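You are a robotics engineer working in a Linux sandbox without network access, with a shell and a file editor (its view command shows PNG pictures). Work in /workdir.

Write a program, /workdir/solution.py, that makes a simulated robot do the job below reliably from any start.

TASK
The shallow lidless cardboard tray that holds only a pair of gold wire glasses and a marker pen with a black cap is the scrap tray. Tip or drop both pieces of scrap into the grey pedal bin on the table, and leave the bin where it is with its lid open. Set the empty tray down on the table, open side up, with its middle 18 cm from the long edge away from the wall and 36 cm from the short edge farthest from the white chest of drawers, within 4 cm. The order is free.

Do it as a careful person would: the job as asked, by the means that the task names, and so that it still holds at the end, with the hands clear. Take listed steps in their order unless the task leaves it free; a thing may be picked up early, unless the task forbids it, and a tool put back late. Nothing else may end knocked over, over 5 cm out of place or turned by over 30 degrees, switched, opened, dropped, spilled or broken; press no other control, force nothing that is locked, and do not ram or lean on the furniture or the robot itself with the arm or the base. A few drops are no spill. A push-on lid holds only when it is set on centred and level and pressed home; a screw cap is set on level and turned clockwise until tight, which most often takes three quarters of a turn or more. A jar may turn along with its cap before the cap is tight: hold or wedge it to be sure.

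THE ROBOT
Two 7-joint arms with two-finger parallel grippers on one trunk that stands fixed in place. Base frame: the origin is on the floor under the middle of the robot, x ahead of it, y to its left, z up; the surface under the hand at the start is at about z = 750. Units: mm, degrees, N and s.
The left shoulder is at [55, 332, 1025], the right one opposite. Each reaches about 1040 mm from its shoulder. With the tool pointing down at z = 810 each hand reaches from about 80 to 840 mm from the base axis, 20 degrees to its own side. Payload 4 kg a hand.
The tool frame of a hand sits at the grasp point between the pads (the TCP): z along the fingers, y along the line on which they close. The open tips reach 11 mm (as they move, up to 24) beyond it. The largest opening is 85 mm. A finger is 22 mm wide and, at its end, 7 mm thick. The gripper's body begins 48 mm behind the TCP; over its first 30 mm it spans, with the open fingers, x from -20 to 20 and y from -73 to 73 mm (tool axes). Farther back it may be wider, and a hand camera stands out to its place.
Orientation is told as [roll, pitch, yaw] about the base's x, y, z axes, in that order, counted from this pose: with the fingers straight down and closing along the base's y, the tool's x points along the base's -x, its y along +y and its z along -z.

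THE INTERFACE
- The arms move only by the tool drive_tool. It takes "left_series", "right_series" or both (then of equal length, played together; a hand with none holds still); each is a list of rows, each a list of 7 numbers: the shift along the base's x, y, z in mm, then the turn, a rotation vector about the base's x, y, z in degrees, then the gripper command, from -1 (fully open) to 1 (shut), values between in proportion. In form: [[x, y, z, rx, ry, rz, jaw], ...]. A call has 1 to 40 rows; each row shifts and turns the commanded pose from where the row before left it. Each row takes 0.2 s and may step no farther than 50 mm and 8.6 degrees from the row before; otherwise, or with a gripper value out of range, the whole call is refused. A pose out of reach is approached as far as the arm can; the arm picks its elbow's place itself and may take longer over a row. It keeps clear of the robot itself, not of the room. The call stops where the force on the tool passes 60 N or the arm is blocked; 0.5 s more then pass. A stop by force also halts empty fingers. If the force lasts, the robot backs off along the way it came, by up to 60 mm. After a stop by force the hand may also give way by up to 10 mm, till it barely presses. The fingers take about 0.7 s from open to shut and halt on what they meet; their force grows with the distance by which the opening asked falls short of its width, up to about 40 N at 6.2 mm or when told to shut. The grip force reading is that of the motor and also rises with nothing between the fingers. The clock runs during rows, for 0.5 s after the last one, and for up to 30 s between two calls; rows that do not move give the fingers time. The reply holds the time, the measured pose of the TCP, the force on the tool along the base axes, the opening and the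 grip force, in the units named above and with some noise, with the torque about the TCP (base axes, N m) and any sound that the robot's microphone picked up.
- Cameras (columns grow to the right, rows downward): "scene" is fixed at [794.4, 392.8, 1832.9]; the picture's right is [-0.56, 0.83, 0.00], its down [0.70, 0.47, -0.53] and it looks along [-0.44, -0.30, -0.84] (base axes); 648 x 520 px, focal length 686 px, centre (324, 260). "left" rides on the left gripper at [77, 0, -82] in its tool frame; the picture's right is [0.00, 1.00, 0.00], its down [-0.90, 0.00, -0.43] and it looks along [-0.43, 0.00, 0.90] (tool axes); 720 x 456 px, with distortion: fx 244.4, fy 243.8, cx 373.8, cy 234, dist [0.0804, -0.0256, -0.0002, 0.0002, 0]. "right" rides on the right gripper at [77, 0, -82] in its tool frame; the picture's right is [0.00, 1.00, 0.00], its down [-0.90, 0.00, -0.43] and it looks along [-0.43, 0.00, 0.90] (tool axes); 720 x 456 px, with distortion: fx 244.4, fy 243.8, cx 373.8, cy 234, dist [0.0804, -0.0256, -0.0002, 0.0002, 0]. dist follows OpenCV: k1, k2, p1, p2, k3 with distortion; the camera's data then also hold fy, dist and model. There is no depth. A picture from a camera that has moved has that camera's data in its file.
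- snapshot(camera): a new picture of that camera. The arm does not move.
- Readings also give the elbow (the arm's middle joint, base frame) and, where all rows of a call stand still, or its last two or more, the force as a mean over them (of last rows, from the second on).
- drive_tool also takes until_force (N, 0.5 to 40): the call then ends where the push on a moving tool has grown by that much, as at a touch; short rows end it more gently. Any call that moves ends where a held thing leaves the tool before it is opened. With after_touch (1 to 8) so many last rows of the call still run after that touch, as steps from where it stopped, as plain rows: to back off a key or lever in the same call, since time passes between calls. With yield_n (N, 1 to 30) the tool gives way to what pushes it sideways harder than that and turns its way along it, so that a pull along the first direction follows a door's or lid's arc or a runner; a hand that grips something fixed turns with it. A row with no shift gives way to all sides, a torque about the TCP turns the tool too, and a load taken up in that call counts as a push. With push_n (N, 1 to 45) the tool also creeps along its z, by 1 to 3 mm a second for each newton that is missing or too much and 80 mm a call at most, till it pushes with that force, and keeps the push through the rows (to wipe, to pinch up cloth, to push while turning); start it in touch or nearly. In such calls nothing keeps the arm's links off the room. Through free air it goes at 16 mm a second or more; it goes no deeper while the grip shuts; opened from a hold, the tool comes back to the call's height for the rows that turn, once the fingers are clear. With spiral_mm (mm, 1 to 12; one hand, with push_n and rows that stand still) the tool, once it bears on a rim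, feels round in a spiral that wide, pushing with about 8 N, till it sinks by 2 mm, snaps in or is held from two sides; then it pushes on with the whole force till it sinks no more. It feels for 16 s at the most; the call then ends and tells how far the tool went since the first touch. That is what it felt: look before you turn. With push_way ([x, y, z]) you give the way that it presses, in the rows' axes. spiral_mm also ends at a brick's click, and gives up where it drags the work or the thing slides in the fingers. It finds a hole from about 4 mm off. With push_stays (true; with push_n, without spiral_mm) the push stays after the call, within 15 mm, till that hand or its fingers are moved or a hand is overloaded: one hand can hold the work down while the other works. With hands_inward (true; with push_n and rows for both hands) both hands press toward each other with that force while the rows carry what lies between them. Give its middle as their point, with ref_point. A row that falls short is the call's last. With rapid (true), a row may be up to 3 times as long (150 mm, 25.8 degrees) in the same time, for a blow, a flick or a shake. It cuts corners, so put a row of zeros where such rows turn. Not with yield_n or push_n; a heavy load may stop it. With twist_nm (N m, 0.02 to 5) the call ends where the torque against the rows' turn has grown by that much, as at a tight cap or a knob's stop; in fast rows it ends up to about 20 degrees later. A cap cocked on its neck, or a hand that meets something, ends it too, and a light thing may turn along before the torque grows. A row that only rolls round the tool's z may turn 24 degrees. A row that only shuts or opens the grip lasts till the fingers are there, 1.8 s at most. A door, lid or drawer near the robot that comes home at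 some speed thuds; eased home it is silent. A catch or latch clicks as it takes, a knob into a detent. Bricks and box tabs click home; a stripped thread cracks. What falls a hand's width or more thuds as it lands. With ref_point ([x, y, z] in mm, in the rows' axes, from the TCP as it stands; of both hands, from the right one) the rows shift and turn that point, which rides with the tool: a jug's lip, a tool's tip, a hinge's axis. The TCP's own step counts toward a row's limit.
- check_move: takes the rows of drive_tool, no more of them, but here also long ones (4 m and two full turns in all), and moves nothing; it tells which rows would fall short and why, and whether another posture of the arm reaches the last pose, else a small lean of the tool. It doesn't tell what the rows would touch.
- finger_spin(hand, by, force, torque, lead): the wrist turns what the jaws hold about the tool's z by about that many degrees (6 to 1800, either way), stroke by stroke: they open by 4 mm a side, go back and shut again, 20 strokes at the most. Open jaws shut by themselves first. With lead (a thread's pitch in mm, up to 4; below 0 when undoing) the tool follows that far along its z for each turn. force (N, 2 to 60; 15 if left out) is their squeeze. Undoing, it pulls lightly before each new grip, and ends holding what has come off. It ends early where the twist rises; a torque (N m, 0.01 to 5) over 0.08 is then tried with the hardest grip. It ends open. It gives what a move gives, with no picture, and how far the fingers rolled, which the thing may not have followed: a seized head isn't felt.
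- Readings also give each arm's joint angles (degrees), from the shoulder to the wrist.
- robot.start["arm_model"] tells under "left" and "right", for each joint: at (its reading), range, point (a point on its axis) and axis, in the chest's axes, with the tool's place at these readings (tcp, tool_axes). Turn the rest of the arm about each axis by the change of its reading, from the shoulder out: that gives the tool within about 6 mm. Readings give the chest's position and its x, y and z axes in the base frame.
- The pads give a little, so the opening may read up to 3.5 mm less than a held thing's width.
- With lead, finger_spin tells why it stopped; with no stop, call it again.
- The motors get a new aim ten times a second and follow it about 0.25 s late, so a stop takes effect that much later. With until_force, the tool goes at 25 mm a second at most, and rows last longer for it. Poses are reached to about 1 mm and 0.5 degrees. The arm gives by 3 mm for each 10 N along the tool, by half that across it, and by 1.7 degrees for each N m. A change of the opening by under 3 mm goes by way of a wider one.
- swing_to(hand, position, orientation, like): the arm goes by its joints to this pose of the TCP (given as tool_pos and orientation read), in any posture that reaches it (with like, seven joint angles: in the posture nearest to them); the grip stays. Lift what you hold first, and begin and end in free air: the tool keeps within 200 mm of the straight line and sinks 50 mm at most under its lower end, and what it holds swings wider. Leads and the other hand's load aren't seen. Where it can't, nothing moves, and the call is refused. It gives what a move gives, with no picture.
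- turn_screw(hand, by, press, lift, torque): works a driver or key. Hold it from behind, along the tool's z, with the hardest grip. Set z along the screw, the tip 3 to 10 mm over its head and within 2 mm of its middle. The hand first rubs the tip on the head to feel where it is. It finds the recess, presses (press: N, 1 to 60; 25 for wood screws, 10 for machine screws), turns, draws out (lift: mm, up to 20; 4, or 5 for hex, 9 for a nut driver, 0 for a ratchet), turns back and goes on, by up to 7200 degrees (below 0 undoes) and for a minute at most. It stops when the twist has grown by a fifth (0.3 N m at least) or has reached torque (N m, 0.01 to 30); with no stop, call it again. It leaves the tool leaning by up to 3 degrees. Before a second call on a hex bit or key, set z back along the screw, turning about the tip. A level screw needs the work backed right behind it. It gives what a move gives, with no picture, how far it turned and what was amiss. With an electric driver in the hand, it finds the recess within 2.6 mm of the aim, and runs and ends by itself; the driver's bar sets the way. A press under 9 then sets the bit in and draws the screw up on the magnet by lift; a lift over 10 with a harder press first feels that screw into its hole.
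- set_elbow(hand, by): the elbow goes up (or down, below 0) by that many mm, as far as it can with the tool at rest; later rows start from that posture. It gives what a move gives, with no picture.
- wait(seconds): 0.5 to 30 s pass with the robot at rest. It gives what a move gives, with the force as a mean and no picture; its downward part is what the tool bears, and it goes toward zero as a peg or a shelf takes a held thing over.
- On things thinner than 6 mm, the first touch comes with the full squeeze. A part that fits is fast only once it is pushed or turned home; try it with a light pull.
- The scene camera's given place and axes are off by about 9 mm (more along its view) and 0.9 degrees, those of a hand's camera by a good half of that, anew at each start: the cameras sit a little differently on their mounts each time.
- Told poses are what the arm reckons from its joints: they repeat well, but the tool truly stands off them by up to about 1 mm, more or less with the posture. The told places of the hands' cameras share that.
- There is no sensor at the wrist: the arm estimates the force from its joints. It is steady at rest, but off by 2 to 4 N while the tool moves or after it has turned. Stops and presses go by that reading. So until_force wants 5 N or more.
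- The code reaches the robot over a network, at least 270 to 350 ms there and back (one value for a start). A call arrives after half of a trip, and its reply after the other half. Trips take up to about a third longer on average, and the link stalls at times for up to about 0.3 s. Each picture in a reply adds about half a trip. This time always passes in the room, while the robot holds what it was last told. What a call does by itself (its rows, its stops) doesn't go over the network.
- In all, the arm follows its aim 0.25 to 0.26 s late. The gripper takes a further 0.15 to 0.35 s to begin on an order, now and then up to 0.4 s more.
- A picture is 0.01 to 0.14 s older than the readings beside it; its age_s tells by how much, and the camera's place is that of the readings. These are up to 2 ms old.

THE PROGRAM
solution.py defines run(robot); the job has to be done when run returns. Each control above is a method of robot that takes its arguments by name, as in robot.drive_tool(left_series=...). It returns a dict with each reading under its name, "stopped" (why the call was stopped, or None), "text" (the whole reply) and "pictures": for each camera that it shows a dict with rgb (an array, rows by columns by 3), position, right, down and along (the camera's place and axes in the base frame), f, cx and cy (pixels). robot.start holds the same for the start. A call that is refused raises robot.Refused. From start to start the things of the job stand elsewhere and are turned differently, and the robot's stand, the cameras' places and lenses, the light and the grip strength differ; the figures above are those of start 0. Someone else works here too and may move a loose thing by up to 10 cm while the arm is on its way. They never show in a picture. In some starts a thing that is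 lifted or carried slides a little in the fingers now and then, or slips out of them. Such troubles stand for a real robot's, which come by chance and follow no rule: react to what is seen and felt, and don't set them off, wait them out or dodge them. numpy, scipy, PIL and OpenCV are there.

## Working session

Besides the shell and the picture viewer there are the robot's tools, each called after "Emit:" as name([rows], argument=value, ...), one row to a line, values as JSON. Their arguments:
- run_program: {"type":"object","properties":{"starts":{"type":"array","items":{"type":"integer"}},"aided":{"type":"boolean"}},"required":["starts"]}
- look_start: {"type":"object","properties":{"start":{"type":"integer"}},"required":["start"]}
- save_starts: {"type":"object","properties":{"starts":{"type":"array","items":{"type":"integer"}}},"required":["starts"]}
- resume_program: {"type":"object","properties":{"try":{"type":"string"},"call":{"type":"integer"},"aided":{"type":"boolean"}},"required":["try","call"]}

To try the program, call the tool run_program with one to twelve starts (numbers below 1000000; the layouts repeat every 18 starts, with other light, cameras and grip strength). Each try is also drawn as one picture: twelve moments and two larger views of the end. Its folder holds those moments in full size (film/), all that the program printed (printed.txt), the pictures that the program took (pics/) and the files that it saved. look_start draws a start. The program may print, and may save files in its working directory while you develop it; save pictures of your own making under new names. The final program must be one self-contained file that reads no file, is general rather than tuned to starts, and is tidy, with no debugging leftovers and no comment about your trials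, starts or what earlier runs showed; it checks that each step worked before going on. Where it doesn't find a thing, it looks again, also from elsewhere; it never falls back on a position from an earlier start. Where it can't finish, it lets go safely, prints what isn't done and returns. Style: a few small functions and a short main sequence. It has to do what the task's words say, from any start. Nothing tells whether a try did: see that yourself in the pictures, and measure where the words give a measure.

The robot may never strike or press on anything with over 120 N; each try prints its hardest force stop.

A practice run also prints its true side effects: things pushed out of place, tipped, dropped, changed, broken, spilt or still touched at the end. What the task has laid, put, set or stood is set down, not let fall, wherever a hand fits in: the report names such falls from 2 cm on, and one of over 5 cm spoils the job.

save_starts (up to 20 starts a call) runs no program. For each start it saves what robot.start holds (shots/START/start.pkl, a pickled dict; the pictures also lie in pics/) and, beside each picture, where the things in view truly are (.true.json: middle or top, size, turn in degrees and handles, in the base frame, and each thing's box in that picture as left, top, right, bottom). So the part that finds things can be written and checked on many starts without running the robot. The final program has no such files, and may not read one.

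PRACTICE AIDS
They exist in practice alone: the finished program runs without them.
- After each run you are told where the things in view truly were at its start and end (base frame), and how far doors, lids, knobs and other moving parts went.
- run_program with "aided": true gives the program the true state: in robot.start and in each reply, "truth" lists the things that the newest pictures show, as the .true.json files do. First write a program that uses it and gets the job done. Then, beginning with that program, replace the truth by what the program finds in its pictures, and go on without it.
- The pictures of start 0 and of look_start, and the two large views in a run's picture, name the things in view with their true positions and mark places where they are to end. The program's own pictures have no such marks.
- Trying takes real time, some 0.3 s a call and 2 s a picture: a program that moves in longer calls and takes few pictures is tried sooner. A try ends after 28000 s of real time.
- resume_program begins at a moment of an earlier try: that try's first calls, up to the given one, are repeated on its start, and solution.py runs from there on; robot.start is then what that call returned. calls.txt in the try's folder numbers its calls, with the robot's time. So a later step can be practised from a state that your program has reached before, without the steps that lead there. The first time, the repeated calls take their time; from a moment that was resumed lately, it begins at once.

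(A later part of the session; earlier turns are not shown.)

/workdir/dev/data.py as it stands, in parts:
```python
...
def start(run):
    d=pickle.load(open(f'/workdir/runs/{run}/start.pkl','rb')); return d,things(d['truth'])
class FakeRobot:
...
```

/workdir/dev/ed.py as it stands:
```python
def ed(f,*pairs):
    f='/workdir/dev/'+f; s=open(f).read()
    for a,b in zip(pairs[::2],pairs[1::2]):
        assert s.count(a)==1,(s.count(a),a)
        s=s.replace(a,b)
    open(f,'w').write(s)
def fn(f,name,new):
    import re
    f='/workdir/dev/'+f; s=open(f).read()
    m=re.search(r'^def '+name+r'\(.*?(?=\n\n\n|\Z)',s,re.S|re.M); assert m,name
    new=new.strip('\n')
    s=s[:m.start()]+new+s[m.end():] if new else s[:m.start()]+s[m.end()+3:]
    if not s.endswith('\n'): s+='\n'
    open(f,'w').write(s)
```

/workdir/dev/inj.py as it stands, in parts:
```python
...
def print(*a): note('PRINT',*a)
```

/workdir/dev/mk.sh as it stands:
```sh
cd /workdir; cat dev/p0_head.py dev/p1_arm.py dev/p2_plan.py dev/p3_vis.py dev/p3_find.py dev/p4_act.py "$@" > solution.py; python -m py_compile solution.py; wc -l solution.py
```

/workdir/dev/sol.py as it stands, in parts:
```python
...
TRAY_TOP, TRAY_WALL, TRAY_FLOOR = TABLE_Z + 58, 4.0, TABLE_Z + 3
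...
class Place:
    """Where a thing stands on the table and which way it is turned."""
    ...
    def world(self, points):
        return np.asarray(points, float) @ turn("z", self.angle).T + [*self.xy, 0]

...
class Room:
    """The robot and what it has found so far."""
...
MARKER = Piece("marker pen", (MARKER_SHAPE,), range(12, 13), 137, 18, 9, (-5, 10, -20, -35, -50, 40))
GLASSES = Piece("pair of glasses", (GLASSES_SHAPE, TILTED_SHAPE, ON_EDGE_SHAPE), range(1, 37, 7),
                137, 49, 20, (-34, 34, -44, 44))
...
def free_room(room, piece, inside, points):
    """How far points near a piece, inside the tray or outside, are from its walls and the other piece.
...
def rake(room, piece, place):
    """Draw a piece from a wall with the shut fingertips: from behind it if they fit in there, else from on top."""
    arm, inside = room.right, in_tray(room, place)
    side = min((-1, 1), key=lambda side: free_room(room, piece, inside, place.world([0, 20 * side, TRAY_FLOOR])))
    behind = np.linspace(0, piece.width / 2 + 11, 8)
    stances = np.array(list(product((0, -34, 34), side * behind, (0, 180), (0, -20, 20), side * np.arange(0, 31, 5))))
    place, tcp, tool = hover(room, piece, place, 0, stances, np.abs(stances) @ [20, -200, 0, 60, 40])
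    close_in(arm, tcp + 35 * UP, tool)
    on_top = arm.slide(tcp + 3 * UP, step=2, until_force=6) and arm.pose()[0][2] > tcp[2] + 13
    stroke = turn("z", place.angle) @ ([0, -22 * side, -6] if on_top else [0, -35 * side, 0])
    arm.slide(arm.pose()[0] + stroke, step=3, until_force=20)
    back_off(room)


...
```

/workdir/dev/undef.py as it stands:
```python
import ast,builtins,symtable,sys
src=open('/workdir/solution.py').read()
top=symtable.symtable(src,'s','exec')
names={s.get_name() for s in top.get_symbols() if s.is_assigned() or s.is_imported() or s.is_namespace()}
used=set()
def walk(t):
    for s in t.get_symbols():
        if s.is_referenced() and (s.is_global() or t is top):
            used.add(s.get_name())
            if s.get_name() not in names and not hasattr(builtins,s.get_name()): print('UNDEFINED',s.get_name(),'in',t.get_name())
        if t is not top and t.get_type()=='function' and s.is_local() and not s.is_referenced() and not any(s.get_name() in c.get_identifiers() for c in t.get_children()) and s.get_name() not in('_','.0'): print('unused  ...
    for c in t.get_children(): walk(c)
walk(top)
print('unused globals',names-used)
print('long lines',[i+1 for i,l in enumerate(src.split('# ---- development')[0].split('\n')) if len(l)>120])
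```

View /workdir/pics/s.png

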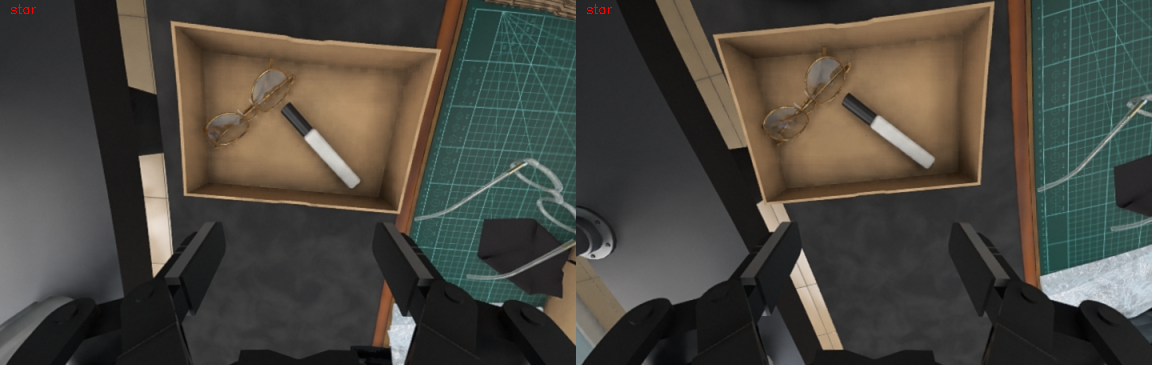

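```bash
cd /workdir/dev && python - <<'E'
from ed import *
ed('p4_act.py','''    side = min((-1, 1), key=lambda side: free_room(room, piece, inside, place.world([0, 20 * side, TRAY_FLOOR])))
''','''    beside = np.array(list(product((-45, 0, 45), (20, 40, 60), [TRAY_FLOOR + 18])))
    side = min((-1, 1), key=lambda side: free_room(room, piece, inside, place.world(beside * [1, side, 1])))
''')
E
cd .. && bash dev/mk.sh && python dev/undef.py && cp solution.py dev/sol.py && cd dev && python - <<'E'
from sol import *; import data
d,T=data.start('018_start250'); room=Room(data.FakeRobot(d)); room.bin=Place(np.array([431.,344]),70)
beside = np.array(list(product((-45, 0, 45), (20, 40, 60), [TRAY_FLOOR + 18])))
def t(piece,pl): print([(pl.world([0,30*s,0])[:2].round(),round(free_room(room,piece,True,pl.world(beside*[1,s,1])))) for s in(-1,1)])
room.tray=Place(np.array([433.,6]),-1); room.in_tray={MARKER:Place(np.array([440.,-20]),-48,score=1.4)}; t(GLASSES,Place(np.array([364.,28]),42))
room.tray=Place(np.array([430.,0]),0); room.in_tray={}; t(MARKER,Place(np.array([525.,-8]),91))
E
grep -nE "print\(|open\(|pickle|truth|start [0-9]|trial|debug" ../solution.py
```

```text
964 solution.py
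unused local g in lambda
unused local g in lambda
unused local share in locate
unused local outline in lid_votes
unused local ahead in find_bin
unused local piece in neighbours
unused local edge in finger_outline
unused globals {'run'}
long lines []
[(array([384.,   6.]), 12), (array([344.,  50.]), -22)]
[(array([555.,  -7.]), -35), (array([495.,  -9.]), 25)]
944:            print(f"{step.__name__}: {trouble}")
955:        print("Not done: nothing was moved, for the table, the tray and the bin were not all found.")
961:        print(f"Not done: the {piece.name} is not known to be in the bin.")
963:        print("Not done: the tray is not in its place.")
```

Emit:
run_program(starts=[1008,1009,1010,1011,1012,1013,1014,1015,1016])

```text
start 1008: the program ran to its end; ended at 343 s after 117 calls; force stops 0; side effects: none; picture: runs/019_start1008/film.png
truly, at the start (base frame, mm): gold wire glasses middle [417.0, -52.0, 766.0], turned -90.0 degrees; marker pen middle [575.0, -64.0, 762.0], turned -93.0 degrees; left stock box middle [480.0, -50.0, 779.0], turned -90.0 degrees; packing table top [745.0, 50.0, 750.0], turned -90.0 degrees; pedal bin lid middle [618.0, 315.0, 1224.0], turned to 94.0 degrees (shut 0.0, open 94.0); pedal bin middle [474.0, 280.0, 922.0], turned -76.0 degrees; pedal middle [328.0, 244.0, 789.0], turned to -0.0 degrees (shut 0.0, open 6.0)
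truly, at the end (base frame, mm): left stock box middle [478.0, -237.0, 779.0], turned -90.0 degrees; packing table top [745.0, 50.0, 750.0], turned -90.0 degrees; pedal bin lid middle [618.0, 315.0, 1224.0], turned to 94.0 degrees (shut 0.0, open 94.0)
truly, parts that move: pedal bin lid turns from 0 (shut) to 94 (open) degrees: 94 at the start, 94 to 94 on the way, 94 at the end; pedal turns from 0 (shut) to 6 (open) degrees: -0 at the start, -0 to -0 on the way, -0 at the end; right temple arm turns from 88 (shut) to 0 (open) degrees: 87.6 at the start, 0 to 87.7 on the way, 0 at the end; left temple arm turns from 85 (shut) to 0 (open) degrees: 85 at the start, 85 to 85 on the way, 85 at the end; left temple arm turns from 85 (shut) to 0 (open) degrees: -0 at the start, -0 to -0 on the way, -0 at the end; right temple arm turns from 88 (shut) to 0 (open) degrees: 87.6 at the start, 87.6 to 87.6 on the way, 87.6 at the end; corner tab turns from 0 (shut) to 90 (open) degrees: 0 at the start, 0 to 0 on the way, 0 at the end; corner tab turns from 0 (shut) to 90 (open) degrees: 5 at the start, 0 to 5 on the way, 0 at the end
discard: the pair of glasses is not in the fingers

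start 1009: the program ran to its end; ended at 322 s after 109 calls; force stops 0; side effects: none; picture: runs/019_start1009/film.png
truly, at the start (base frame, mm): gold wire glasses middle [417.0, -2.0, 766.0], turned -90.0 degrees; marker pen middle [575.0, -14.0, 762.0], turned -93.0 degrees; left stock box middle [480.0, 0.0, 779.0], turned -90.0 degrees; packing table top [745.0, 100.0, 750.0], turned -90.0 degrees; pedal bin lid middle [553.0, 173.0, 1224.0], turned to 94.0 degrees (shut 0.0, open 94.0); pedal bin middle [459.0, 287.0, 922.0], turned -140.0 degrees; pedal middle [363.0, 402.0, 789.0], turned to -0.0 degrees (shut 0.0, open 6.0)
truly, at the end (base frame, mm): left stock box middle [487.0, -191.0, 779.0], turned -90.0 degrees; packing table top [745.0, 100.0, 750.0], turned -90.0 degrees
truly, parts that move: pedal bin lid turns from 0 (shut) to 94 (open) degrees: 94 at the start, 94 to 94 on the way, 94 at the end; pedal turns from 0 (shut) to 6 (open) degrees: -0 at the start, -0 to -0 on the way, -0 at the end; right temple arm turns from 88 (shut) to 0 (open) degrees: 87.6 at the start, 0 to 87.6 on the way, 0 at the end; left temple arm turns from 85 (shut) to 0 (open) degrees: 85 at the start, 85 to 85 on the way, 85 at the end; left temple arm turns from 85 (shut) to 0 (open) degrees: -0 at the start, -0 to -0 on the way, -0 at the end; right temple arm turns from 88 (shut) to 0 (open) degrees: 87.6 at the start, 87.6 to 87.6 on the way, 87.6 at the end; right temple arm turns from 88 (shut) to 0 (open) degrees: 0 at the start, 0 to 0 on the way, 0 at the end; corner tab turns from 0 (shut) to 90 (open) degrees: 0 at the start, 0 to 0 on the way, 0 at the end

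start 1010: the program ran to its end; ended at 336 s after 115 calls; force stops 0; side effects: none; picture: runs/019_start1010/film.png
truly, at the start (base frame, mm): gold wire glasses middle [617.0, -152.0, 766.0], turned -90.0 degrees; marker pen middle [775.0, -164.0, 762.0], turned -93.0 degrees; left stock box middle [680.0, -150.0, 779.0], turned -90.0 degrees; packing table top [945.0, -50.0, 750.0], turned -90.0 degrees; pedal bin lid middle [589.0, 364.0, 1224.0], turned to 94.0 degrees (shut 0.0, open 94.0); pedal bin middle [608.0, 217.0, 922.0], turned 7.0 degrees
truly, at the end (base frame, mm): left stock box middle [681.0, -337.0, 779.0], turned -90.0 degrees; packing table top [945.0, -50.0, 750.0], turned -90.0 degrees; pedal bin lid middle [589.0, 364.0, 1224.0], turned to 94.0 degrees (shut 0.0, open 94.0)
truly, parts that move: pedal bin lid turns from 0 (shut) to 94 (open) degrees: 94 at the start, 94 to 94 on the way, 94 at the end; left temple arm turns from 85 (shut) to 0 (open) degrees: 85 at the start, 85 to 85 on the way, 85 at the end; right temple arm turns from 88 (shut) to 0 (open) degrees: 87.6 at the start, 87.6 to 87.6 on the way, 87.6 at the end; left temple arm turns from 85 (shut) to 0 (open) degrees: -0 at the start, -0 to -0 on the way, -0 at the end; right temple arm turns from 88 (shut) to 0 (open) degrees: 0 at the start, 0 to 0 on the way, 0 at the end; pedal turns from 0 (shut) to 6 (open) degrees: -0 at the start, -0 to -0 on the way, -0 at the end; corner tab turns from 0 (shut) to 90 (open) degrees: 5 at the start, 5 to 5 on the way, 5 at the end; corner tab turns from 0 (shut) to 90 (open) degrees: 0 at the start, 0 to 0 on the way, 0 at the end

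start 1011: the program ran to its end; ended at 319 s after 101 calls; force stops 0; side effects: none; picture: runs/019_start1011/film.png
truly, at the start (base frame, mm): gold wire glasses middle [417.0, -52.0, 766.0], turned -90.0 degrees; bin top [505.0, 301.0, 774.0], turned 97.0 degrees; marker pen middle [575.0, -64.0, 762.0], turned -93.0 degrees; left stock box middle [480.0, -50.0, 779.0], turned -90.0 degrees; packing table top [745.0, 50.0, 750.0], turned -90.0 degrees; pedal bin lid middle [358.0, 284.0, 1224.0], turned to 94.0 degrees (shut 0.0, open 94.0); pedal bin middle [505.0, 301.0, 922.0], turned 97.0 degrees; pedal middle [654.0, 318.0, 789.0], turned to -0.0 degrees (shut 0.0, open 6.0); lid ear middle [712.0, 307.0, 804.0], turned to 0.0 degrees (shut 0.0, open 90.0); corner tab middle [704.0, 262.0, 805.0], turned to 0.0 degrees (shut 0.0, open 90.0); box near end wall middle [696.0, 216.0, 806.0], turned to 3.0 degrees (shut 0.0, open 90.0); box near end wall middle [695.0, 214.0, 803.0], turned to 0.0 degrees (shut 0.0, open 90.0); corner tab middle [691.0, 169.0, 807.0], turned to 5.0 degrees (shut 0.0, open 90.0); corner tab middle [691.0, 167.0, 804.0], turned to 0.0 degrees (shut 0.0, open 90.0); tuck flap middle [775.0, 470.0, 843.0], turned to 90.0 degrees (shut 0.0, open 105.0); posting box lid middle [775.0, 483.0, 815.0], turned to 0.0 degrees (shut 90.0, open 0.0)
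truly, at the end (base frame, mm): gold wire glasses middle [488.0, 339.0, 787.0], turned -57.0 degrees; bin top [505.0, 301.0, 774.0], turned 97.0 degrees; left stock box middle [487.0, -239.0, 779.0], turned -91.0 degrees; packing table top [745.0, 50.0, 750.0], turned -90.0 degrees; pedal bin lid middle [358.0, 284.0, 1224.0], turned to 94.0 degrees (shut 0.0, open 94.0)
truly, parts that move: pedal bin lid turns from 0 (shut) to 94 (open) degrees: 94 at the start, 94 to 94 on the way, 94 at the end; pedal turns from 0 (shut) to 6 (open) degrees: -0 at the start, -0 to -0 on the way, -0 at the end; lid ear turns from 0 (shut) to 90 (open) degrees: 0 at the start, 0 to 0 on the way, 0 at the end; corner tab turns from 0 (shut) to 90 (open) degrees: 0 at the start, 0 to 5 on the way, 5 at the end; box near end wall turns from 0 (shut) to 90 (open) degrees: 3 at the start, 3 to 3 on the way, 3 at the end; box near end wall turns from 0 (shut) to 90 (open) degrees: 0 at the start, 0 to 0 on the way, 0 at the end; corner tab turns from 0 (shut) to 90 (open) degrees: 0 at the start, 0 to 0 on the way, 0 at the end; tuck flap turns from 0 (shut) to 105 (open) degrees: 90 at the start, 90 to 90 on the way, 90 at the end

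start 1012: the program ran to its end; ended at 320 s after 110 calls; force stops 0; side effects: none; picture: runs/019_start1012/film.png
truly, at the start (base frame, mm): gold wire glasses middle [417.0, -52.0, 766.0], turned -90.0 degrees; marker pen middle [575.0, -64.0, 762.0], turned -93.0 degrees; left stock box middle [480.0, -50.0, 779.0], turned -90.0 degrees; packing table top [745.0, 50.0, 750.0], turned -90.0 degrees; pedal bin lid middle [491.0, 170.0, 1224.0], turned to 94.0 degrees (shut 0.0, open 94.0); pedal bin middle [477.0, 317.0, 922.0], turned -175.0 degrees; pedal middle [463.0, 466.0, 789.0], turned to -0.0 degrees (shut 0.0, open 6.0)
truly, at the end (base frame, mm): left stock box middle [478.0, -234.0, 779.0], turned -89.0 degrees; packing table top [745.0, 50.0, 750.0], turned -90.0 degrees
truly, parts that move: pedal bin lid turns from 0 (shut) to 94 (open) degrees: 94 at the start, 94 to 94 on the way, 94 at the end; pedal turns from 0 (shut) to 6 (open) degrees: -0 at the start, -0 to -0 on the way, -0 at the end; right temple arm turns from 88 (shut) to 0 (open) degrees: 87.6 at the start, 87.6 to 87.6 on the way, 87.6 at the end; left temple arm turns from 85 (shut) to 0 (open) degrees: 85 at the start, 85 to 85 on the way, 85 at the end; left temple arm turns from 85 (shut) to 0 (open) degrees: -0 at the start, -0 to -0 on the way, -0 at the end; corner tab turns from 0 (shut) to 90 (open) degrees: 0 at the start, 0 to 0 on the way, 0 at the end; corner tab turns from 0 (shut) to 90 (open) degrees: 5 at the start, 0 to 5 on the way, 5 at the end; right temple arm turns from 88 (shut) to 0 (open) degrees: 0 at the start, 0 to 0 on the way, 0 at the end

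start 1013: the program ran to its end; ended at 311 s after 107 calls; force stops 0; side effects: none; picture: runs/019_start1013/film.png
truly, at the start (base frame, mm): gold wire glasses middle [417.0, -52.0, 766.0], turned -90.0 degrees; marker pen middle [575.0, -64.0, 762.0], turned -93.0 degrees; left stock box middle [480.0, -50.0, 779.0], turned -90.0 degrees; packing table top [745.0, 50.0, 750.0], turned -90.0 degrees; pedal bin lid middle [590.0, 149.0, 1224.0], turned to 94.0 degrees (shut 0.0, open 94.0); pedal bin middle [457.0, 214.0, 922.0], turned -116.0 degrees; pedal middle [322.0, 280.0, 789.0], turned to -0.0 degrees (shut 0.0, open 6.0)
truly, at the end (base frame, mm): left stock box middle [481.0, -239.0, 779.0], turned -90.0 degrees; packing table top [745.0, 50.0, 750.0], turned -90.0 degrees
truly, parts that move: pedal bin lid turns from 0 (shut) to 94 (open) degrees: 94 at the start, 94 to 94 on the way, 94 at the end; pedal turns from 0 (shut) to 6 (open) degrees: -0 at the start, -0 to -0 on the way, -0 at the end; right temple arm turns from 88 (shut) to 0 (open) degrees: 87.6 at the start, 87.6 to 87.7 on the way, 87.7 at the end; left temple arm turns from 85 (shut) to 0 (open) degrees: 85 at the start, 85 to 85 on the way, 85 at the end; left temple arm turns from 85 (shut) to 0 (open) degrees: -0 at the start, -0 to -0 on the way, -0 at the end; right temple arm turns from 88 (shut) to 0 (open) degrees: 0 at the start, 0 to 0 on the way, 0 at the end; corner tab turns from 0 (shut) to 90 (open) degrees: 0 at the start, 0 to 0 on the way, 0 at the end; corner tab turns from 0 (shut) to 90 (open) degrees: 5 at the start, 5 to 5 on the way, 5 at the end

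start 1014: the program ran to its end; ended at 310 s after 106 calls; force stops 0; side effects: none; picture: runs/019_start1014/film.png
truly, at the start (base frame, mm): gold wire glasses middle [467.0, -102.0, 766.0], turned -90.0 degrees; marker pen middle [625.0, -114.0, 762.0], turned -93.0 degrees; left stock box middle [530.0, -100.0, 779.0], turned -90.0 degrees; packing table top [795.0, 0.0, 750.0], turned -90.0 degrees; pedal bin lid middle [628.0, 284.0, 1224.0], turned to 94.0 degrees (shut 0.0, open 94.0); pedal bin middle [480.0, 282.0, 922.0], turned -89.0 degrees; pedal middle [330.0, 280.0, 789.0], turned to -0.0 degrees (shut 0.0, open 6.0)
truly, at the end (base frame, mm): left stock box middle [528.0, -287.0, 779.0], turned -90.0 degrees; packing table top [795.0, 0.0, 750.0], turned -90.0 degrees; pedal bin lid middle [628.0, 284.0, 1224.0], turned to 94.0 degrees (shut 0.0, open 94.0)
truly, parts that move: pedal bin lid turns from 0 (shut) to 94 (open) degrees: 94 at the start, 94 to 94 on the way, 94 at the end; pedal turns from 0 (shut) to 6 (open) degrees: -0 at the start, -0 to -0 on the way, -0 at the end; right temple arm turns from 88 (shut) to 0 (open) degrees: 87.6 at the start, 87.6 to 87.6 on the way, 87.6 at the end; left temple arm turns from 85 (shut) to 0 (open) degrees: 85 at the start, 85 to 85 on the way, 85 at the end; left temple arm turns from 85 (shut) to 0 (open) degrees: -0 at the start, -0 to -0 on the way, -0 at the end; right temple arm turns from 88 (shut) to 0 (open) degrees: 0 at the start, 0 to 0 on the way, 0 at the end; corner tab turns from 0 (shut) to 90 (open) degrees: 5 at the start, 5 to 5 on the way, 5 at the end; corner tab turns from 0 (shut) to 90 (open) degrees: 0 at the start, 0 to 0 on the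 way, 0 at the end

start 1015: the program ran to its end; ended at 323 s after 110 calls; force stops 0; side effects: none; picture: runs/019_start1015/film.png
truly, at the start (base frame, mm): gold wire glasses middle [467.0, -102.0, 766.0], turned -90.0 degrees; marker pen middle [625.0, -114.0, 762.0], turned -93.0 degrees; left stock box middle [530.0, -100.0, 779.0], turned -90.0 degrees; packing table top [795.0, 0.0, 750.0], turned -90.0 degrees; pedal bin lid middle [601.0, 233.0, 1224.0], turned to 94.0 degrees (shut 0.0, open 94.0); pedal bin middle [454.0, 250.0, 922.0], turned -97.0 degrees; pedal middle [305.0, 267.0, 789.0], turned to -0.0 degrees (shut 0.0, open 6.0)
truly, at the end (base frame, mm): left stock box middle [526.0, -285.0, 779.0], turned -89.0 degrees; packing table top [795.0, 0.0, 750.0], turned -90.0 degrees
truly, parts that move: pedal bin lid turns from 0 (shut) to 94 (open) degrees: 94 at the start, 94 to 94 on the way, 94 at the end; pedal turns from 0 (shut) to 6 (open) degrees: -0 at the start, -0 to -0 on the way, -0 at the end; right temple arm turns from 88 (shut) to 0 (open) degrees: 87.6 at the start, 87.6 to 87.6 on the way, 87.6 at the end; left temple arm turns from 85 (shut) to 0 (open) degrees: 85 at the start, 85 to 85 on the way, 85 at the end; left temple arm turns from 85 (shut) to 0 (open) degrees: -0 at the start, -0 to -0 on the way, -0 at the end; right temple arm turns from 88 (shut) to 0 (open) degrees: 0 at the start, 0 to 0 on the way, 0 at the end; corner tab turns from 0 (shut) to 90 (open) degrees: 5 at the start, 5 to 5 on the way, 5 at the end; corner tab turns from 0 (shut) to 90 (open) degrees: 0 at the start, 0 to 0 on the way, 0 at the end

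start 1016: the program ran to its end; ended at 321 s after 105 calls; force stops 0; side effects: none; picture: runs/019_start1016/film.png
truly, at the start (base frame, mm): gold wire glasses middle [467.0, -52.0, 766.0], turned -90.0 degrees; marker pen middle [625.0, -64.0, 762.0], turned -93.0 degrees; left stock box middle [530.0, -50.0, 779.0], turned -90.0 degrees; packing table top [795.0, 50.0, 750.0], turned -90.0 degrees; pedal bin lid middle [500.0, 437.0, 1224.0], turned to 94.0 degrees (shut 0.0, open 94.0); pedal bin middle [480.0, 290.0, 922.0], turned -8.0 degrees; pedal middle [460.0, 141.0, 789.0], turned to -0.0 degrees (shut 0.0, open 6.0)
truly, at the end (base frame, mm): left stock box middle [534.0, -238.0, 779.0], turned -91.0 degrees; pedal bin lid middle [500.0, 437.0, 1224.0], turned to 94.0 degrees (shut 0.0, open 94.0)
truly, parts that move: pedal bin lid turns from 0 (shut) to 94 (open) degrees: 94 at the start, 94 to 94 on the way, 94 at the end; pedal turns from 0 (shut) to 6 (open) degrees: -0 at the start, -0 to -0 on the way, -0 at the end; right temple arm turns from 88 (shut) to 0 (open) degrees: 87.6 at the start, 0 to 87.6 on the way, 0 at the end; left temple arm turns from 85 (shut) to 0 (open) degrees: 85 at the start, -0 to 85 on the way, -0 at the end; left temple arm turns from 85 (shut) to 0 (open) degrees: 85 at the start, 85 to 85 on the way, 85 at the end; left temple arm turns from 85 (shut) to 0 (open) degrees: -0 at the start, -0 to -0 on the way, -0 at the end; right temple arm turns from 88 (shut) to 0 (open) degrees: 87.6 at the start, 87.6 to 87.6 on the way, 87.6 at the end; right temple arm turns from 88 (shut) to 0 (open) degrees: 0 at the start, 0 to 0 on the way, 0 at the end
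```

View /workdir/runs/019_start1008/film.png

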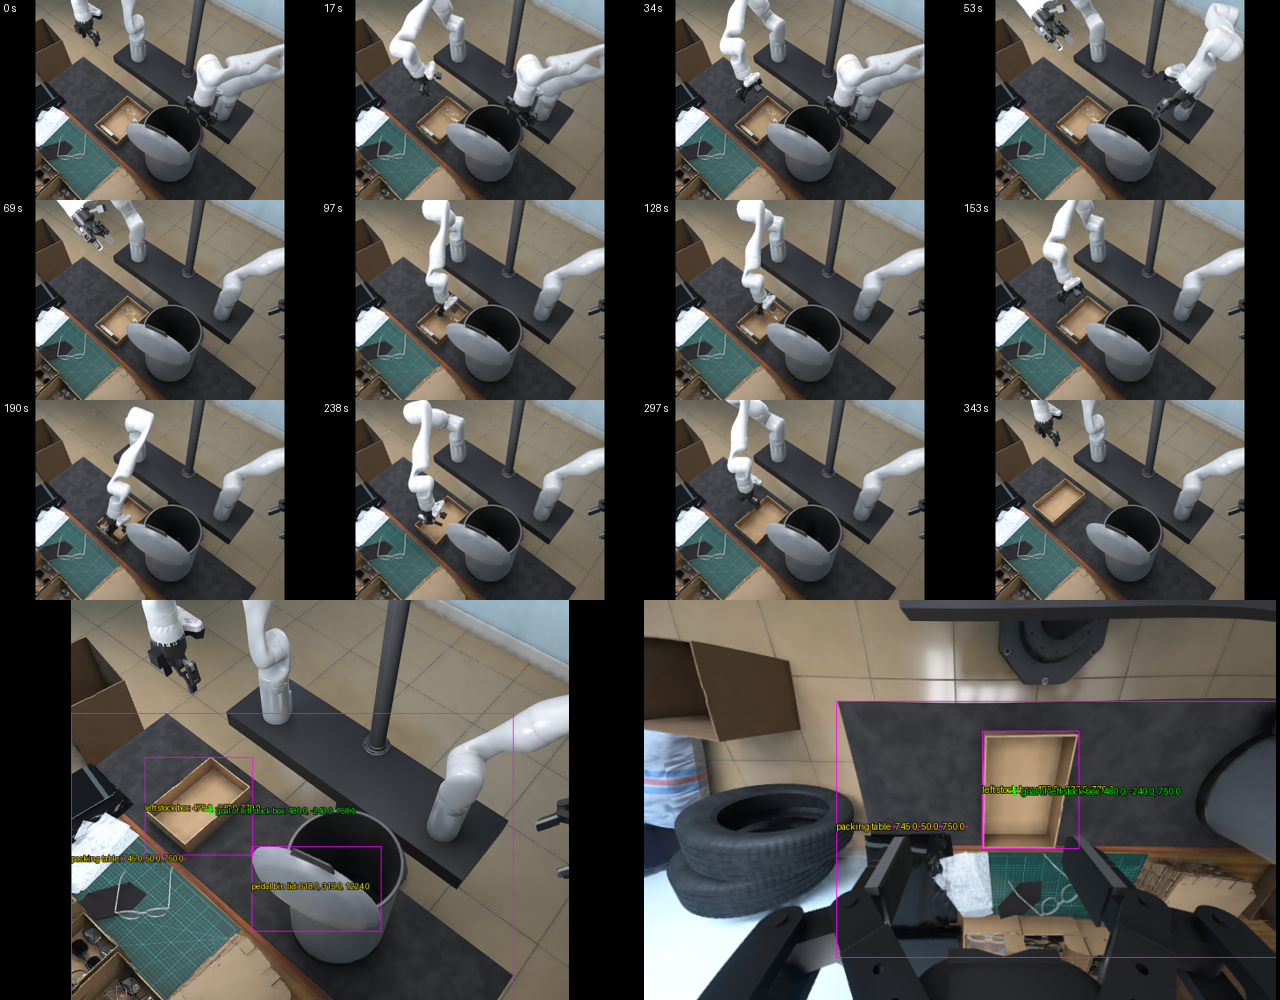

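```bash
cd /workdir/runs && ls 019_start1009/pics | grep png | tr '\n' ' ' | cut -c1-500; echo; ls 019_start1009/film | tr '\n' ' '; echo; sed -n '45,54p' 019_start1009/calls.txt | cut -c1-200; cat 019_start1009/pics/$(ls 019_start1009/pics | grep json | tail -1) | tr -d ' \n' | cut -c1-400
```

```text
000_left.png 000_right.png 000_scene.png 001_right.png 002_left.png 003_scene.png 011_right.png 016_right.png 019_right.png 020_scene.png 025_right.png 034_left.png 035_right.png 036_scene.png 037_left.png 040_right.png 043_right.png 050_left.png 055_right.png 062_right.png 063_left.png 066_right.png 071_right.png 084_right.png 089_right.png 096_left.png 102_right.png 108_right.png 111_right.png 114_right.png 117_right.png 130_right.png 

00_0s.png 01_18s.png 02_41s.png 03_49s.png 04_69s.png 05_90s.png 06_115s.png 07_154s.png 08_195s.png 09_216s.png 10_270s.png 11_322s.png 
45 121.2 s swing_to
46 123.8 s swing_to
47 124.2 s snapshot
48 135.4 s snapshot
49 138.9 s swing_to
50 139.2 s snapshot
51 154.3 s swing_to
52 156.1 s swing_to
53 157.9 s swing_to
54 158.2 s snapshot
{"position":[487.1,-192.3,1029.9],"right":[0.9924,-0.1227,-0.0025],"down":[-0.118,-0.9603,0.2528],"along":[-0.0335,-0.2506,-0.9675],"f":244.4,"cx":373.8,"cy":234.0,"fy":243.8,"dist":[0.0804,-0.0256,-0.0002,0.0002,0],"model":"radial","age_s":0.02}
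```

Emit:
run_program(starts=[1017,1018,1019,1020,1021,1022,1023,1024,1025])

```text
start 1017: the program ran to its end; ended at 392 s after 133 calls; force stops 0; side effects: none; picture: runs/020_start1017/film.png
truly, at the start (base frame, mm): gold wire glasses middle [417.0, -102.0, 766.0], turned -90.0 degrees; bin top [436.0, 262.0, 774.0], turned 11.0 degrees; marker pen middle [575.0, -114.0, 762.0], turned -93.0 degrees; left stock box middle [480.0, -100.0, 779.0], turned -90.0 degrees; pedal bin lid middle [408.0, 407.0, 1224.0], turned to 94.0 degrees (shut 0.0, open 94.0); pedal bin middle [436.0, 262.0, 922.0], turned 11.0 degrees; pedal middle [465.0, 115.0, 789.0], turned to -0.0 degrees (shut 0.0, open 6.0); box near end wall middle [696.0, 166.0, 806.0], turned to 3.0 degrees (shut 0.0, open 90.0); corner tab middle [704.0, 212.0, 805.0], turned to 0.0 degrees (shut 0.0, open 90.0); box near end wall middle [695.0, 164.0, 803.0], turned to 0.0 degrees (shut 0.0, open 90.0); lid ear middle [712.0, 257.0, 804.0], turned to 0.0 degrees (shut 0.0, open 90.0); corner tab middle [691.0, 119.0, 807.0], turned to 5.0 degrees (shut 0.0, open 90.0); corner tab middle [691.0, 117.0, 804.0], turned to 0.0 degrees (shut 0.0, open 90.0); lid ear middle [696.0, 416.0, 814.0], turned to 90.0 degrees (shut 0.0, open 90.0); left temple arm middle [427.0, -106.0, 755.0], turned to 85.0 degrees (shut 85.0, open 0.0); right temple arm middle [427.0, -96.0, 761.0], turned to 87.6 degrees (shut 88.0, open 0.0)
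truly, at the end (base frame, mm): left stock box middle [477.0, -290.0, 779.0], turned -89.0 degrees; pedal bin lid middle [408.0, 407.0, 1224.0], turned to 94.0 degrees (shut 0.0, open 94.0)
truly, parts that move: pedal bin lid turns from 0 (shut) to 94 (open) degrees: 94 at the start, 94 to 94 on the way, 94 at the end; pedal turns from 0 (shut) to 6 (open) degrees: -0 at the start, -0 to -0 on the way, -0 at the end; box near end wall turns from 0 (shut) to 90 (open) degrees: 3 at the start, 3 to 3 on the way, 3 at the end; corner tab turns from 0 (shut) to 90 (open) degrees: 0 at the start, 0 to 5 on the way, 5 at the end; box near end wall turns from 0 (shut) to 90 (open) degrees: 0 at the start, 0 to 0 on the way, 0 at the end; lid ear turns from 0 (shut) to 90 (open) degrees: 0 at the start, 0 to 0 on the way, 0 at the end; corner tab turns from 0 (shut) to 90 (open) degrees: 0 at the start, 0 to 0 on the way, 0 at the end; lid ear turns from 0 (shut) to 90 (open) degrees: 90 at the start, 90 to 90 on the way, 90 at the end
discard: the pair of glasses is not in the fingers
discard: the fingers met something on the way down

start 1018: the program ran to its end; ended at 314 s after 103 calls; force stops 0; side effects: none; picture: runs/020_start1018/film.png
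truly, at the start (base frame, mm): gold wire glasses middle [417.0, -52.0, 766.0], turned -90.0 degrees; marker pen middle [575.0, -64.0, 762.0], turned -93.0 degrees; left stock box middle [480.0, -50.0, 779.0], turned -90.0 degrees; packing table top [745.0, 50.0, 750.0], turned -90.0 degrees; pedal bin lid middle [590.0, 185.0, 1224.0], turned to 94.0 degrees (shut 0.0, open 94.0); pedal bin middle [454.0, 244.0, 922.0], turned -114.0 degrees; pedal middle [316.0, 304.0, 789.0], turned to -0.0 degrees (shut 0.0, open 6.0)
truly, at the end (base frame, mm): gold wire glasses middle [515.0, 212.0, 782.0], turned -138.0 degrees; left stock box middle [481.0, -237.0, 779.0], turned -90.0 degrees; packing table top [745.0, 50.0, 750.0], turned -90.0 degrees
truly, parts that move: pedal bin lid turns from 0 (shut) to 94 (open) degrees: 94 at the start, 94 to 94 on the way, 94 at the end; pedal turns from 0 (shut) to 6 (open) degrees: -0 at the start, -0 to -0 on the way, -0 at the end; right temple arm turns from 88 (shut) to 0 (open) degrees: 87.6 at the start, 0 to 87.7 on the way, 0 at the end; left temple arm turns from 85 (shut) to 0 (open) degrees: 85 at the start, -0 to 85 on the way, -0 at the end; left temple arm turns from 85 (shut) to 0 (open) degrees: 85 at the start, 85 to 85 on the way, 85 at the end; left temple arm turns from 85 (shut) to 0 (open) degrees: -0 at the start, -0 to -0 on the way, -0 at the end; right temple arm turns from 88 (shut) to 0 (open) degrees: 87.6 at the start, 87.6 to 87.6 on the way, 87.6 at the end; corner tab turns from 0 (shut) to 90 (open) degrees: 0 at the start, 0 to 0 on the way, 0 at the end

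start 1019: the program ran to its end; ended at 291 s after 102 calls; force stops 0; side effects: none; picture: runs/020_start1019/film.png
truly, at the start (base frame, mm): gold wire glasses middle [467.0, -2.0, 766.0], turned -90.0 degrees; marker pen middle [625.0, -14.0, 762.0], turned -93.0 degrees; left stock box middle [530.0, 0.0, 779.0], turned -90.0 degrees; packing table top [795.0, 100.0, 750.0], turned -90.0 degrees; pedal bin lid middle [460.0, 489.0, 1224.0], turned to 94.0 degrees (shut 0.0, open 94.0); pedal bin middle [476.0, 342.0, 922.0], turned 6.0 degrees; pedal middle [493.0, 193.0, 789.0], turned to -0.0 degrees (shut 0.0, open 6.0)
truly, at the end (base frame, mm): left stock box middle [527.0, -188.0, 779.0], turned -90.0 degrees; packing table top [795.0, 100.0, 750.0], turned -90.0 degrees; pedal bin lid middle [460.0, 489.0, 1224.0], turned to 94.0 degrees (shut 0.0, open 94.0)
truly, parts that move: pedal bin lid turns from 0 (shut) to 94 (open) degrees: 94 at the start, 94 to 94 on the way, 94 at the end; pedal turns from 0 (shut) to 6 (open) degrees: -0 at the start, -0 to -0 on the way, -0 at the end; right temple arm turns from 88 (shut) to 0 (open) degrees: 87.6 at the start, 87.6 to 87.6 on the way, 87.6 at the end; left temple arm turns from 85 (shut) to 0 (open) degrees: 85 at the start, 85 to 85 on the way, 85 at the end; left temple arm turns from 85 (shut) to 0 (open) degrees: -0 at the start, -0 to -0 on the way, -0 at the end; corner tab turns from 0 (shut) to 90 (open) degrees: 0 at the start, 0 to 0 on the way, 0 at the end; corner tab turns from 0 (shut) to 90 (open) degrees: 5 at the start, 0 to 5 on the way, 0 at the end; right temple arm turns from 88 (shut) to 0 (open) degrees: 0 at the start, 0 to 0 on the way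, 0 at the end

start 1020: the program ran to its end; ended at 358 s after 117 calls; force stops 0; side effects: none; picture: runs/020_start1020/film.png
truly, at the start (base frame, mm): gold wire glasses middle [367.0, -2.0, 766.0], turned -90.0 degrees; bin top [420.0, 268.0, 774.0], turned -162.0 degrees; marker pen middle [525.0, -14.0, 762.0], turned -93.0 degrees; left stock box middle [430.0, 0.0, 779.0], turned -90.0 degrees; packing table top [695.0, 100.0, 750.0], turned -90.0 degrees; pedal bin lid middle [465.0, 127.0, 1224.0], turned to 94.0 degrees (shut 0.0, open 94.0); pedal bin middle [420.0, 268.0, 922.0], turned -162.0 degrees; pedal middle [374.0, 411.0, 789.0], turned to -0.0 degrees (shut 0.0, open 6.0); box near end wall middle [646.0, 266.0, 806.0], turned to 3.0 degrees (shut 0.0, open 90.0); corner tab middle [654.0, 312.0, 805.0], turned to 0.0 degrees (shut 0.0, open 90.0); box near end wall middle [645.0, 264.0, 803.0], turned to 0.0 degrees (shut 0.0, open 90.0); corner tab middle [641.0, 219.0, 807.0], turned to 5.0 degrees (shut 0.0, open 90.0); lid ear middle [662.0, 357.0, 804.0], turned to 0.0 degrees (shut 0.0, open 90.0); corner tab middle [641.0, 217.0, 804.0], turned to 0.0 degrees (shut 0.0, open 90.0)
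truly, at the end (base frame, mm): gold wire glasses middle [400.0, 337.0, 794.0], turned -154.0 degrees; left stock box middle [420.0, -190.0, 779.0], turned -90.0 degrees; packing table top [695.0, 100.0, 750.0], turned -90.0 degrees
truly, parts that move: pedal bin lid turns from 0 (shut) to 94 (open) degrees: 94 at the start, 94 to 94 on the way, 94 at the end; pedal turns from 0 (shut) to 6 (open) degrees: -0 at the start, -0 to -0 on the way, -0 at the end; box near end wall turns from 0 (shut) to 90 (open) degrees: 3 at the start, 3 to 3 on the way, 3 at the end; corner tab turns from 0 (shut) to 90 (open) degrees: 0 at the start, 0 to 5 on the way, 0 at the end; box near end wall turns from 0 (shut) to 90 (open) degrees: 0 at the start, 0 to 0 on the way, 0 at the end; lid ear turns from 0 (shut) to 90 (open) degrees: 0 at the start, 0 to 0 on the way, 0 at the end; corner tab turns from 0 (shut) to 90 (open) degrees: 0 at the start, 0 to 0 on the way, 0 at the end; right temple arm turns from 88 (shut) to 0 (open) degrees: 87.6 at the start, 0 to 87.7 on the way, 0 at the end

start 1021: the program ran to its end; ended at 297 s after 102 calls; force stops 0; side effects: none; picture: runs/020_start1021/film.png
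truly, at the start (base frame, mm): gold wire glasses middle [467.0, -52.0, 766.0], turned -90.0 degrees; bin top [547.0, 222.0, 774.0], turned 17.0 degrees; marker pen middle [625.0, -64.0, 762.0], turned -93.0 degrees; left stock box middle [530.0, -50.0, 779.0], turned -90.0 degrees; pedal bin lid middle [504.0, 364.0, 1224.0], turned to 94.0 degrees (shut 0.0, open 94.0); pedal bin middle [547.0, 222.0, 922.0], turned 17.0 degrees; pedal middle [590.0, 78.0, 789.0], turned to -0.0 degrees (shut 0.0, open 6.0); box near end wall middle [746.0, 216.0, 806.0], turned to 3.0 degrees (shut 0.0, open 90.0); corner tab middle [741.0, 169.0, 807.0], turned to 5.0 degrees (shut 0.0, open 90.0); box near end wall middle [745.0, 214.0, 803.0], turned to 0.0 degrees (shut 0.0, open 90.0); corner tab middle [741.0, 167.0, 804.0], turned to 0.0 degrees (shut 0.0, open 90.0); corner tab middle [754.0, 262.0, 805.0], turned to 0.0 degrees (shut 0.0, open 90.0); lid ear middle [762.0, 307.0, 804.0], turned to 0.0 degrees (shut 0.0, open 90.0)
truly, at the end (base frame, mm): left stock box middle [523.0, -240.0, 779.0], turned -90.0 degrees; pedal bin lid middle [504.0, 364.0, 1224.0], turned to 94.0 degrees (shut 0.0, open 94.0)
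truly, parts that move: pedal bin lid turns from 0 (shut) to 94 (open) degrees: 94 at the start, 94 to 94 on the way, 94 at the end; pedal turns from 0 (shut) to 6 (open) degrees: -0 at the start, -0 to -0 on the way, -0 at the end; box near end wall turns from 0 (shut) to 90 (open) degrees: 3 at the start, 3 to 3 on the way, 3 at the end; corner tab turns from 0 (shut) to 90 (open) degrees: 5 at the start, 0 to 5 on the way, 5 at the end; box near end wall turns from 0 (shut) to 90 (open) degrees: 0 at the start, 0 to 0 on the way, 0 at the end; corner tab turns from 0 (shut) to 90 (open) degrees: 0 at the start, 0 to 0 on the way, 0 at the end; lid ear turns from 0 (shut) to 90 (open) degrees: 0 at the start, 0 to 0 on the way, 0 at the end; right temple arm turns from 88 (shut) to 0 (open) degrees: 87.6 at the start, 0 to 87.7 on the way, 0 at the end

start 1022: the program ran to its end; ended at 315 s after 103 calls; force stops 0; side effects: none; picture: runs/020_start1022/film.png
truly, at the start (base frame, mm): gold wire glasses middle [467.0, -52.0, 766.0], turned -90.0 degrees; bin top [515.0, 268.0, 774.0], turned 60.0 degrees; marker pen middle [625.0, -64.0, 762.0], turned -93.0 degrees; left stock box middle [530.0, -50.0, 779.0], turned -90.0 degrees; packing table top [795.0, 50.0, 750.0], turned -90.0 degrees; pedal bin lid middle [387.0, 341.0, 1224.0], turned to 94.0 degrees (shut 0.0, open 94.0); pedal bin middle [515.0, 268.0, 922.0], turned 60.0 degrees; pedal middle [645.0, 194.0, 789.0], turned to -0.0 degrees (shut 0.0, open 6.0); box near end wall middle [746.0, 216.0, 806.0], turned to 3.0 degrees (shut 0.0, open 90.0); corner tab middle [741.0, 169.0, 807.0], turned to 5.0 degrees (shut 0.0, open 90.0); box near end wall middle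 [745.0, 214.0, 803.0], turned to 0.0 degrees (shut 0.0, open 90.0); corner tab middle [741.0, 167.0, 804.0], turned to 0.0 degrees (shut 0.0, open 90.0); corner tab middle [754.0, 262.0, 805.0], turned to 0.0 degrees (shut 0.0, open 90.0); lid ear middle [762.0, 307.0, 804.0], turned to 0.0 degrees (shut 0.0, open 90.0)
truly, at the end (base frame, mm): left stock box middle [529.0, -236.0, 779.0], turned -90.0 degrees; packing table top [795.0, 50.0, 750.0], turned -90.0 degrees; pedal bin lid middle [387.0, 341.0, 1224.0], turned to 94.0 degrees (shut 0.0, open 94.0)
truly, parts that move: pedal bin lid turns from 0 (shut) to 94 (open) degrees: 94 at the start, 94 to 94 on the way, 94 at the end; pedal turns from 0 (shut) to 6 (open) degrees: -0 at the start, -0 to -0 on the way, -0 at the end; box near end wall turns from 0 (shut) to 90 (open) degrees: 3 at the start, 3 to 3 on the way, 3 at the end; corner tab turns from 0 (shut) to 90 (open) degrees: 5 at the start, 0 to 5 on the way, 5 at the end; box near end wall turns from 0 (shut) to 90 (open) degrees: 0 at the start, 0 to 0 on the way, 0 at the end; corner tab turns from 0 (shut) to 90 (open) degrees: 0 at the start, 0 to 0 on the way, 0 at the end; lid ear turns from 0 (shut) to 90 (open) degrees: 0 at the start, 0 to 0 on the way, 0 at the end; right temple arm turns from 88 (shut) to 0 (open) degrees: 87.6 at the start, 0 to 87.6 on the way, 0 at the end

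start 1023: the program ran to its end; ended at 343 s after 109 calls; force stops 0; side effects: none; picture: runs/020_start1023/film.png
truly, at the start (base frame, mm): gold wire glasses middle [467.0, -2.0, 766.0], turned -90.0 degrees; marker pen middle [625.0, -14.0, 762.0], turned -93.0 degrees; left stock box middle [530.0, 0.0, 779.0], turned -90.0 degrees; packing table top [795.0, 100.0, 750.0], turned -90.0 degrees; pedal bin lid middle [506.0, 160.0, 1224.0], turned to 94.0 degrees (shut 0.0, open 94.0); pedal bin middle [477.0, 305.0, 922.0], turned -169.0 degrees; pedal middle [447.0, 452.0, 789.0], turned to -0.0 degrees (shut 0.0, open 6.0)
truly, at the end (base frame, mm): left stock box middle [527.0, -185.0, 779.0], turned -90.0 degrees; packing table top [795.0, 100.0, 750.0], turned -90.0 degrees
truly, parts that move: pedal bin lid turns from 0 (shut) to 94 (open) degrees: 94 at the start, 94 to 94 on the way, 94 at the end; pedal turns from 0 (shut) to 6 (open) degrees: -0 at the start, -0 to -0 on the way, -0 at the end; left temple arm turns from 85 (shut) to 0 (open) degrees: 85 at the start, 85 to 85 on the way, 85 at the end; right temple arm turns from 88 (shut) to 0 (open) degrees: 87.6 at the start, 0 to 87.6 on the way, 0 at the end; left temple arm turns from 85 (shut) to 0 (open) degrees: -0 at the start, -0 to -0 on the way, -0 at the end; right temple arm turns from 88 (shut) to 0 (open) degrees: 87.6 at the start, 87.6 to 87.6 on the way, 87.6 at the end; corner tab turns from 0 (shut) to 90 (open) degrees: 0 at the start, 0 to 0 on the way, 0 at the end; corner tab turns from 0 (shut) to 90 (open) degrees: 5 at the start, 5 to 5 on the way, 5 at the end

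start 1024: the program ran to its end; ended at 335 s after 104 calls; force stops 0; side effects: none; picture: runs/020_start1024/film.png
truly, at the start (base frame, mm): gold wire glasses middle [367.0, -2.0, 766.0], turned -90.0 degrees; bin top [431.0, 344.0, 774.0], turned -20.0 degrees; marker pen middle [525.0, -14.0, 762.0], turned -93.0 degrees; left stock box middle [430.0, 0.0, 779.0], turned -90.0 degrees; packing table top [695.0, 100.0, 750.0], turned -90.0 degrees; pedal bin lid middle [480.0, 483.0, 1224.0], turned to 94.0 degrees (shut 0.0, open 94.0); pedal bin middle [431.0, 344.0, 922.0], turned -20.0 degrees; pedal middle [381.0, 203.0, 789.0], turned to -0.0 degrees (shut 0.0, open 6.0); box near end wall middle [646.0, 266.0, 806.0], turned to 3.0 degrees (shut 0.0, open 90.0); corner tab middle [654.0, 312.0, 805.0], turned to 0.0 degrees (shut 0.0, open 90.0); box near end wall middle [645.0, 264.0, 803.0], turned to 0.0 degrees (shut 0.0, open 90.0); corner tab middle [641.0, 219.0, 807.0], turned to 5.0 degrees (shut 0.0, open 90.0); lid ear middle [662.0, 357.0, 804.0], turned to 0.0 degrees (shut 0.0, open 90.0); corner tab middle [641.0, 217.0, 804.0], turned to 0.0 degrees (shut 0.0, open 90.0)
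truly, at the end (base frame, mm): marker pen middle [376.0, 369.0, 783.0], turned -16.0 degrees; left stock box middle [427.0, -187.0, 779.0], turned -90.0 degrees; packing table top [695.0, 100.0, 750.0], turned -90.0 degrees; pedal bin lid middle [480.0, 483.0, 1224.0], turned to 94.0 degrees (shut 0.0, open 94.0)
truly, parts that move: pedal bin lid turns from 0 (shut) to 94 (open) degrees: 94 at the start, 94 to 94 on the way, 94 at the end; pedal turns from 0 (shut) to 6 (open) degrees: -0 at the start, -0 to -0 on the way, -0 at the end; box near end wall turns from 0 (shut) to 90 (open) degrees: 3 at the start, 3 to 3 on the way, 3 at the end; corner tab turns from 0 (shut) to 90 (open) degrees: 0 at the start, 0 to 5 on the way, 5 at the end; box near end wall turns from 0 (shut) to 90 (open) degrees: 0 at the start, 0 to 0 on the way, 0 at the end; lid ear turns from 0 (shut) to 90 (open) degrees: 0 at the start, 0 to 0 on the way, 0 at the end; corner tab turns from 0 (shut) to 90 (open) degrees: 0 at the start, 0 to 0 on the way, 0 at the end; right temple arm turns from 88 (shut) to 0 (open) degrees: 87.6 at the start, 0 to 87.7 on the way, 0 at the end

start 1025: the program ran to its end; ended at 297 s after 101 calls; force stops 0; side effects: none; picture: runs/020_start1025/film.png
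truly, at the start (base frame, mm): gold wire glasses middle [367.0, -52.0, 766.0], turned -90.0 degrees; bin top [438.0, 280.0, 774.0], turned -107.0 degrees; marker pen middle [525.0, -64.0, 762.0], turned -93.0 degrees; left stock box middle [430.0, -50.0, 779.0], turned -90.0 degrees; packing table top [695.0, 50.0, 750.0], turned -90.0 degrees; pedal bin lid middle [579.0, 236.0, 1224.0], turned to 94.0 degrees (shut 0.0, open 94.0); pedal bin middle [438.0, 280.0, 922.0], turned -107.0 degrees; pedal middle [295.0, 325.0, 789.0], turned to -0.0 degrees (shut 0.0, open 6.0); corner tab middle [654.0, 262.0, 805.0], turned to 0.0 degrees (shut 0.0, open 90.0); lid ear middle [662.0, 307.0, 804.0], turned to 0.0 degrees (shut 0.0, open 90.0); box near end wall middle [646.0, 216.0, 806.0], turned to 3.0 degrees (shut 0.0, open 90.0); box near end wall middle [645.0, 214.0, 803.0], turned to 0.0 degrees (shut 0.0, open 90.0)
truly, at the end (base frame, mm): gold wire glasses middle [449.0, 305.0, 787.0], turned -140.0 degrees; marker pen middle [444.0, 330.0, 802.0], turned -113.0 degrees; left stock box middle [426.0, -238.0, 779.0], turned -89.0 degrees; packing table top [695.0, 50.0, 750.0], turned -90.0 degrees
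truly, parts that move: pedal bin lid turns from 0 (shut) to 94 (open) degrees: 94 at the start, 94 to 94 on the way, 94 at the end; pedal turns from 0 (shut) to 6 (open) degrees: -0 at the start, -0 to -0 on the way, -0 at the end; corner tab turns from 0 (shut) to 90 (open) degrees: 0 at the start, 0 to 5 on the way, 5 at the end; lid ear turns from 0 (shut) to 90 (open) degrees: 0 at the start, 0 to 0 on the way, 0 at the end; box near end wall turns from 0 (shut) to 90 (open) degrees: 3 at the start, 3 to 3 on the way, 3 at the end; box near end wall turns from 0 (shut) to 90 (open) degrees: 0 at the start, 0 to 0 on the way, 0 at the end; right temple arm turns from 88 (shut) to 0 (open) degrees: 87.6 at the start, 0 to 87.7 on the way, 0 at the end; left temple arm turns from 85 (shut) to 0 (open) degrees: 85 at the start, -0 to 85 on the way, -0 at the end
```

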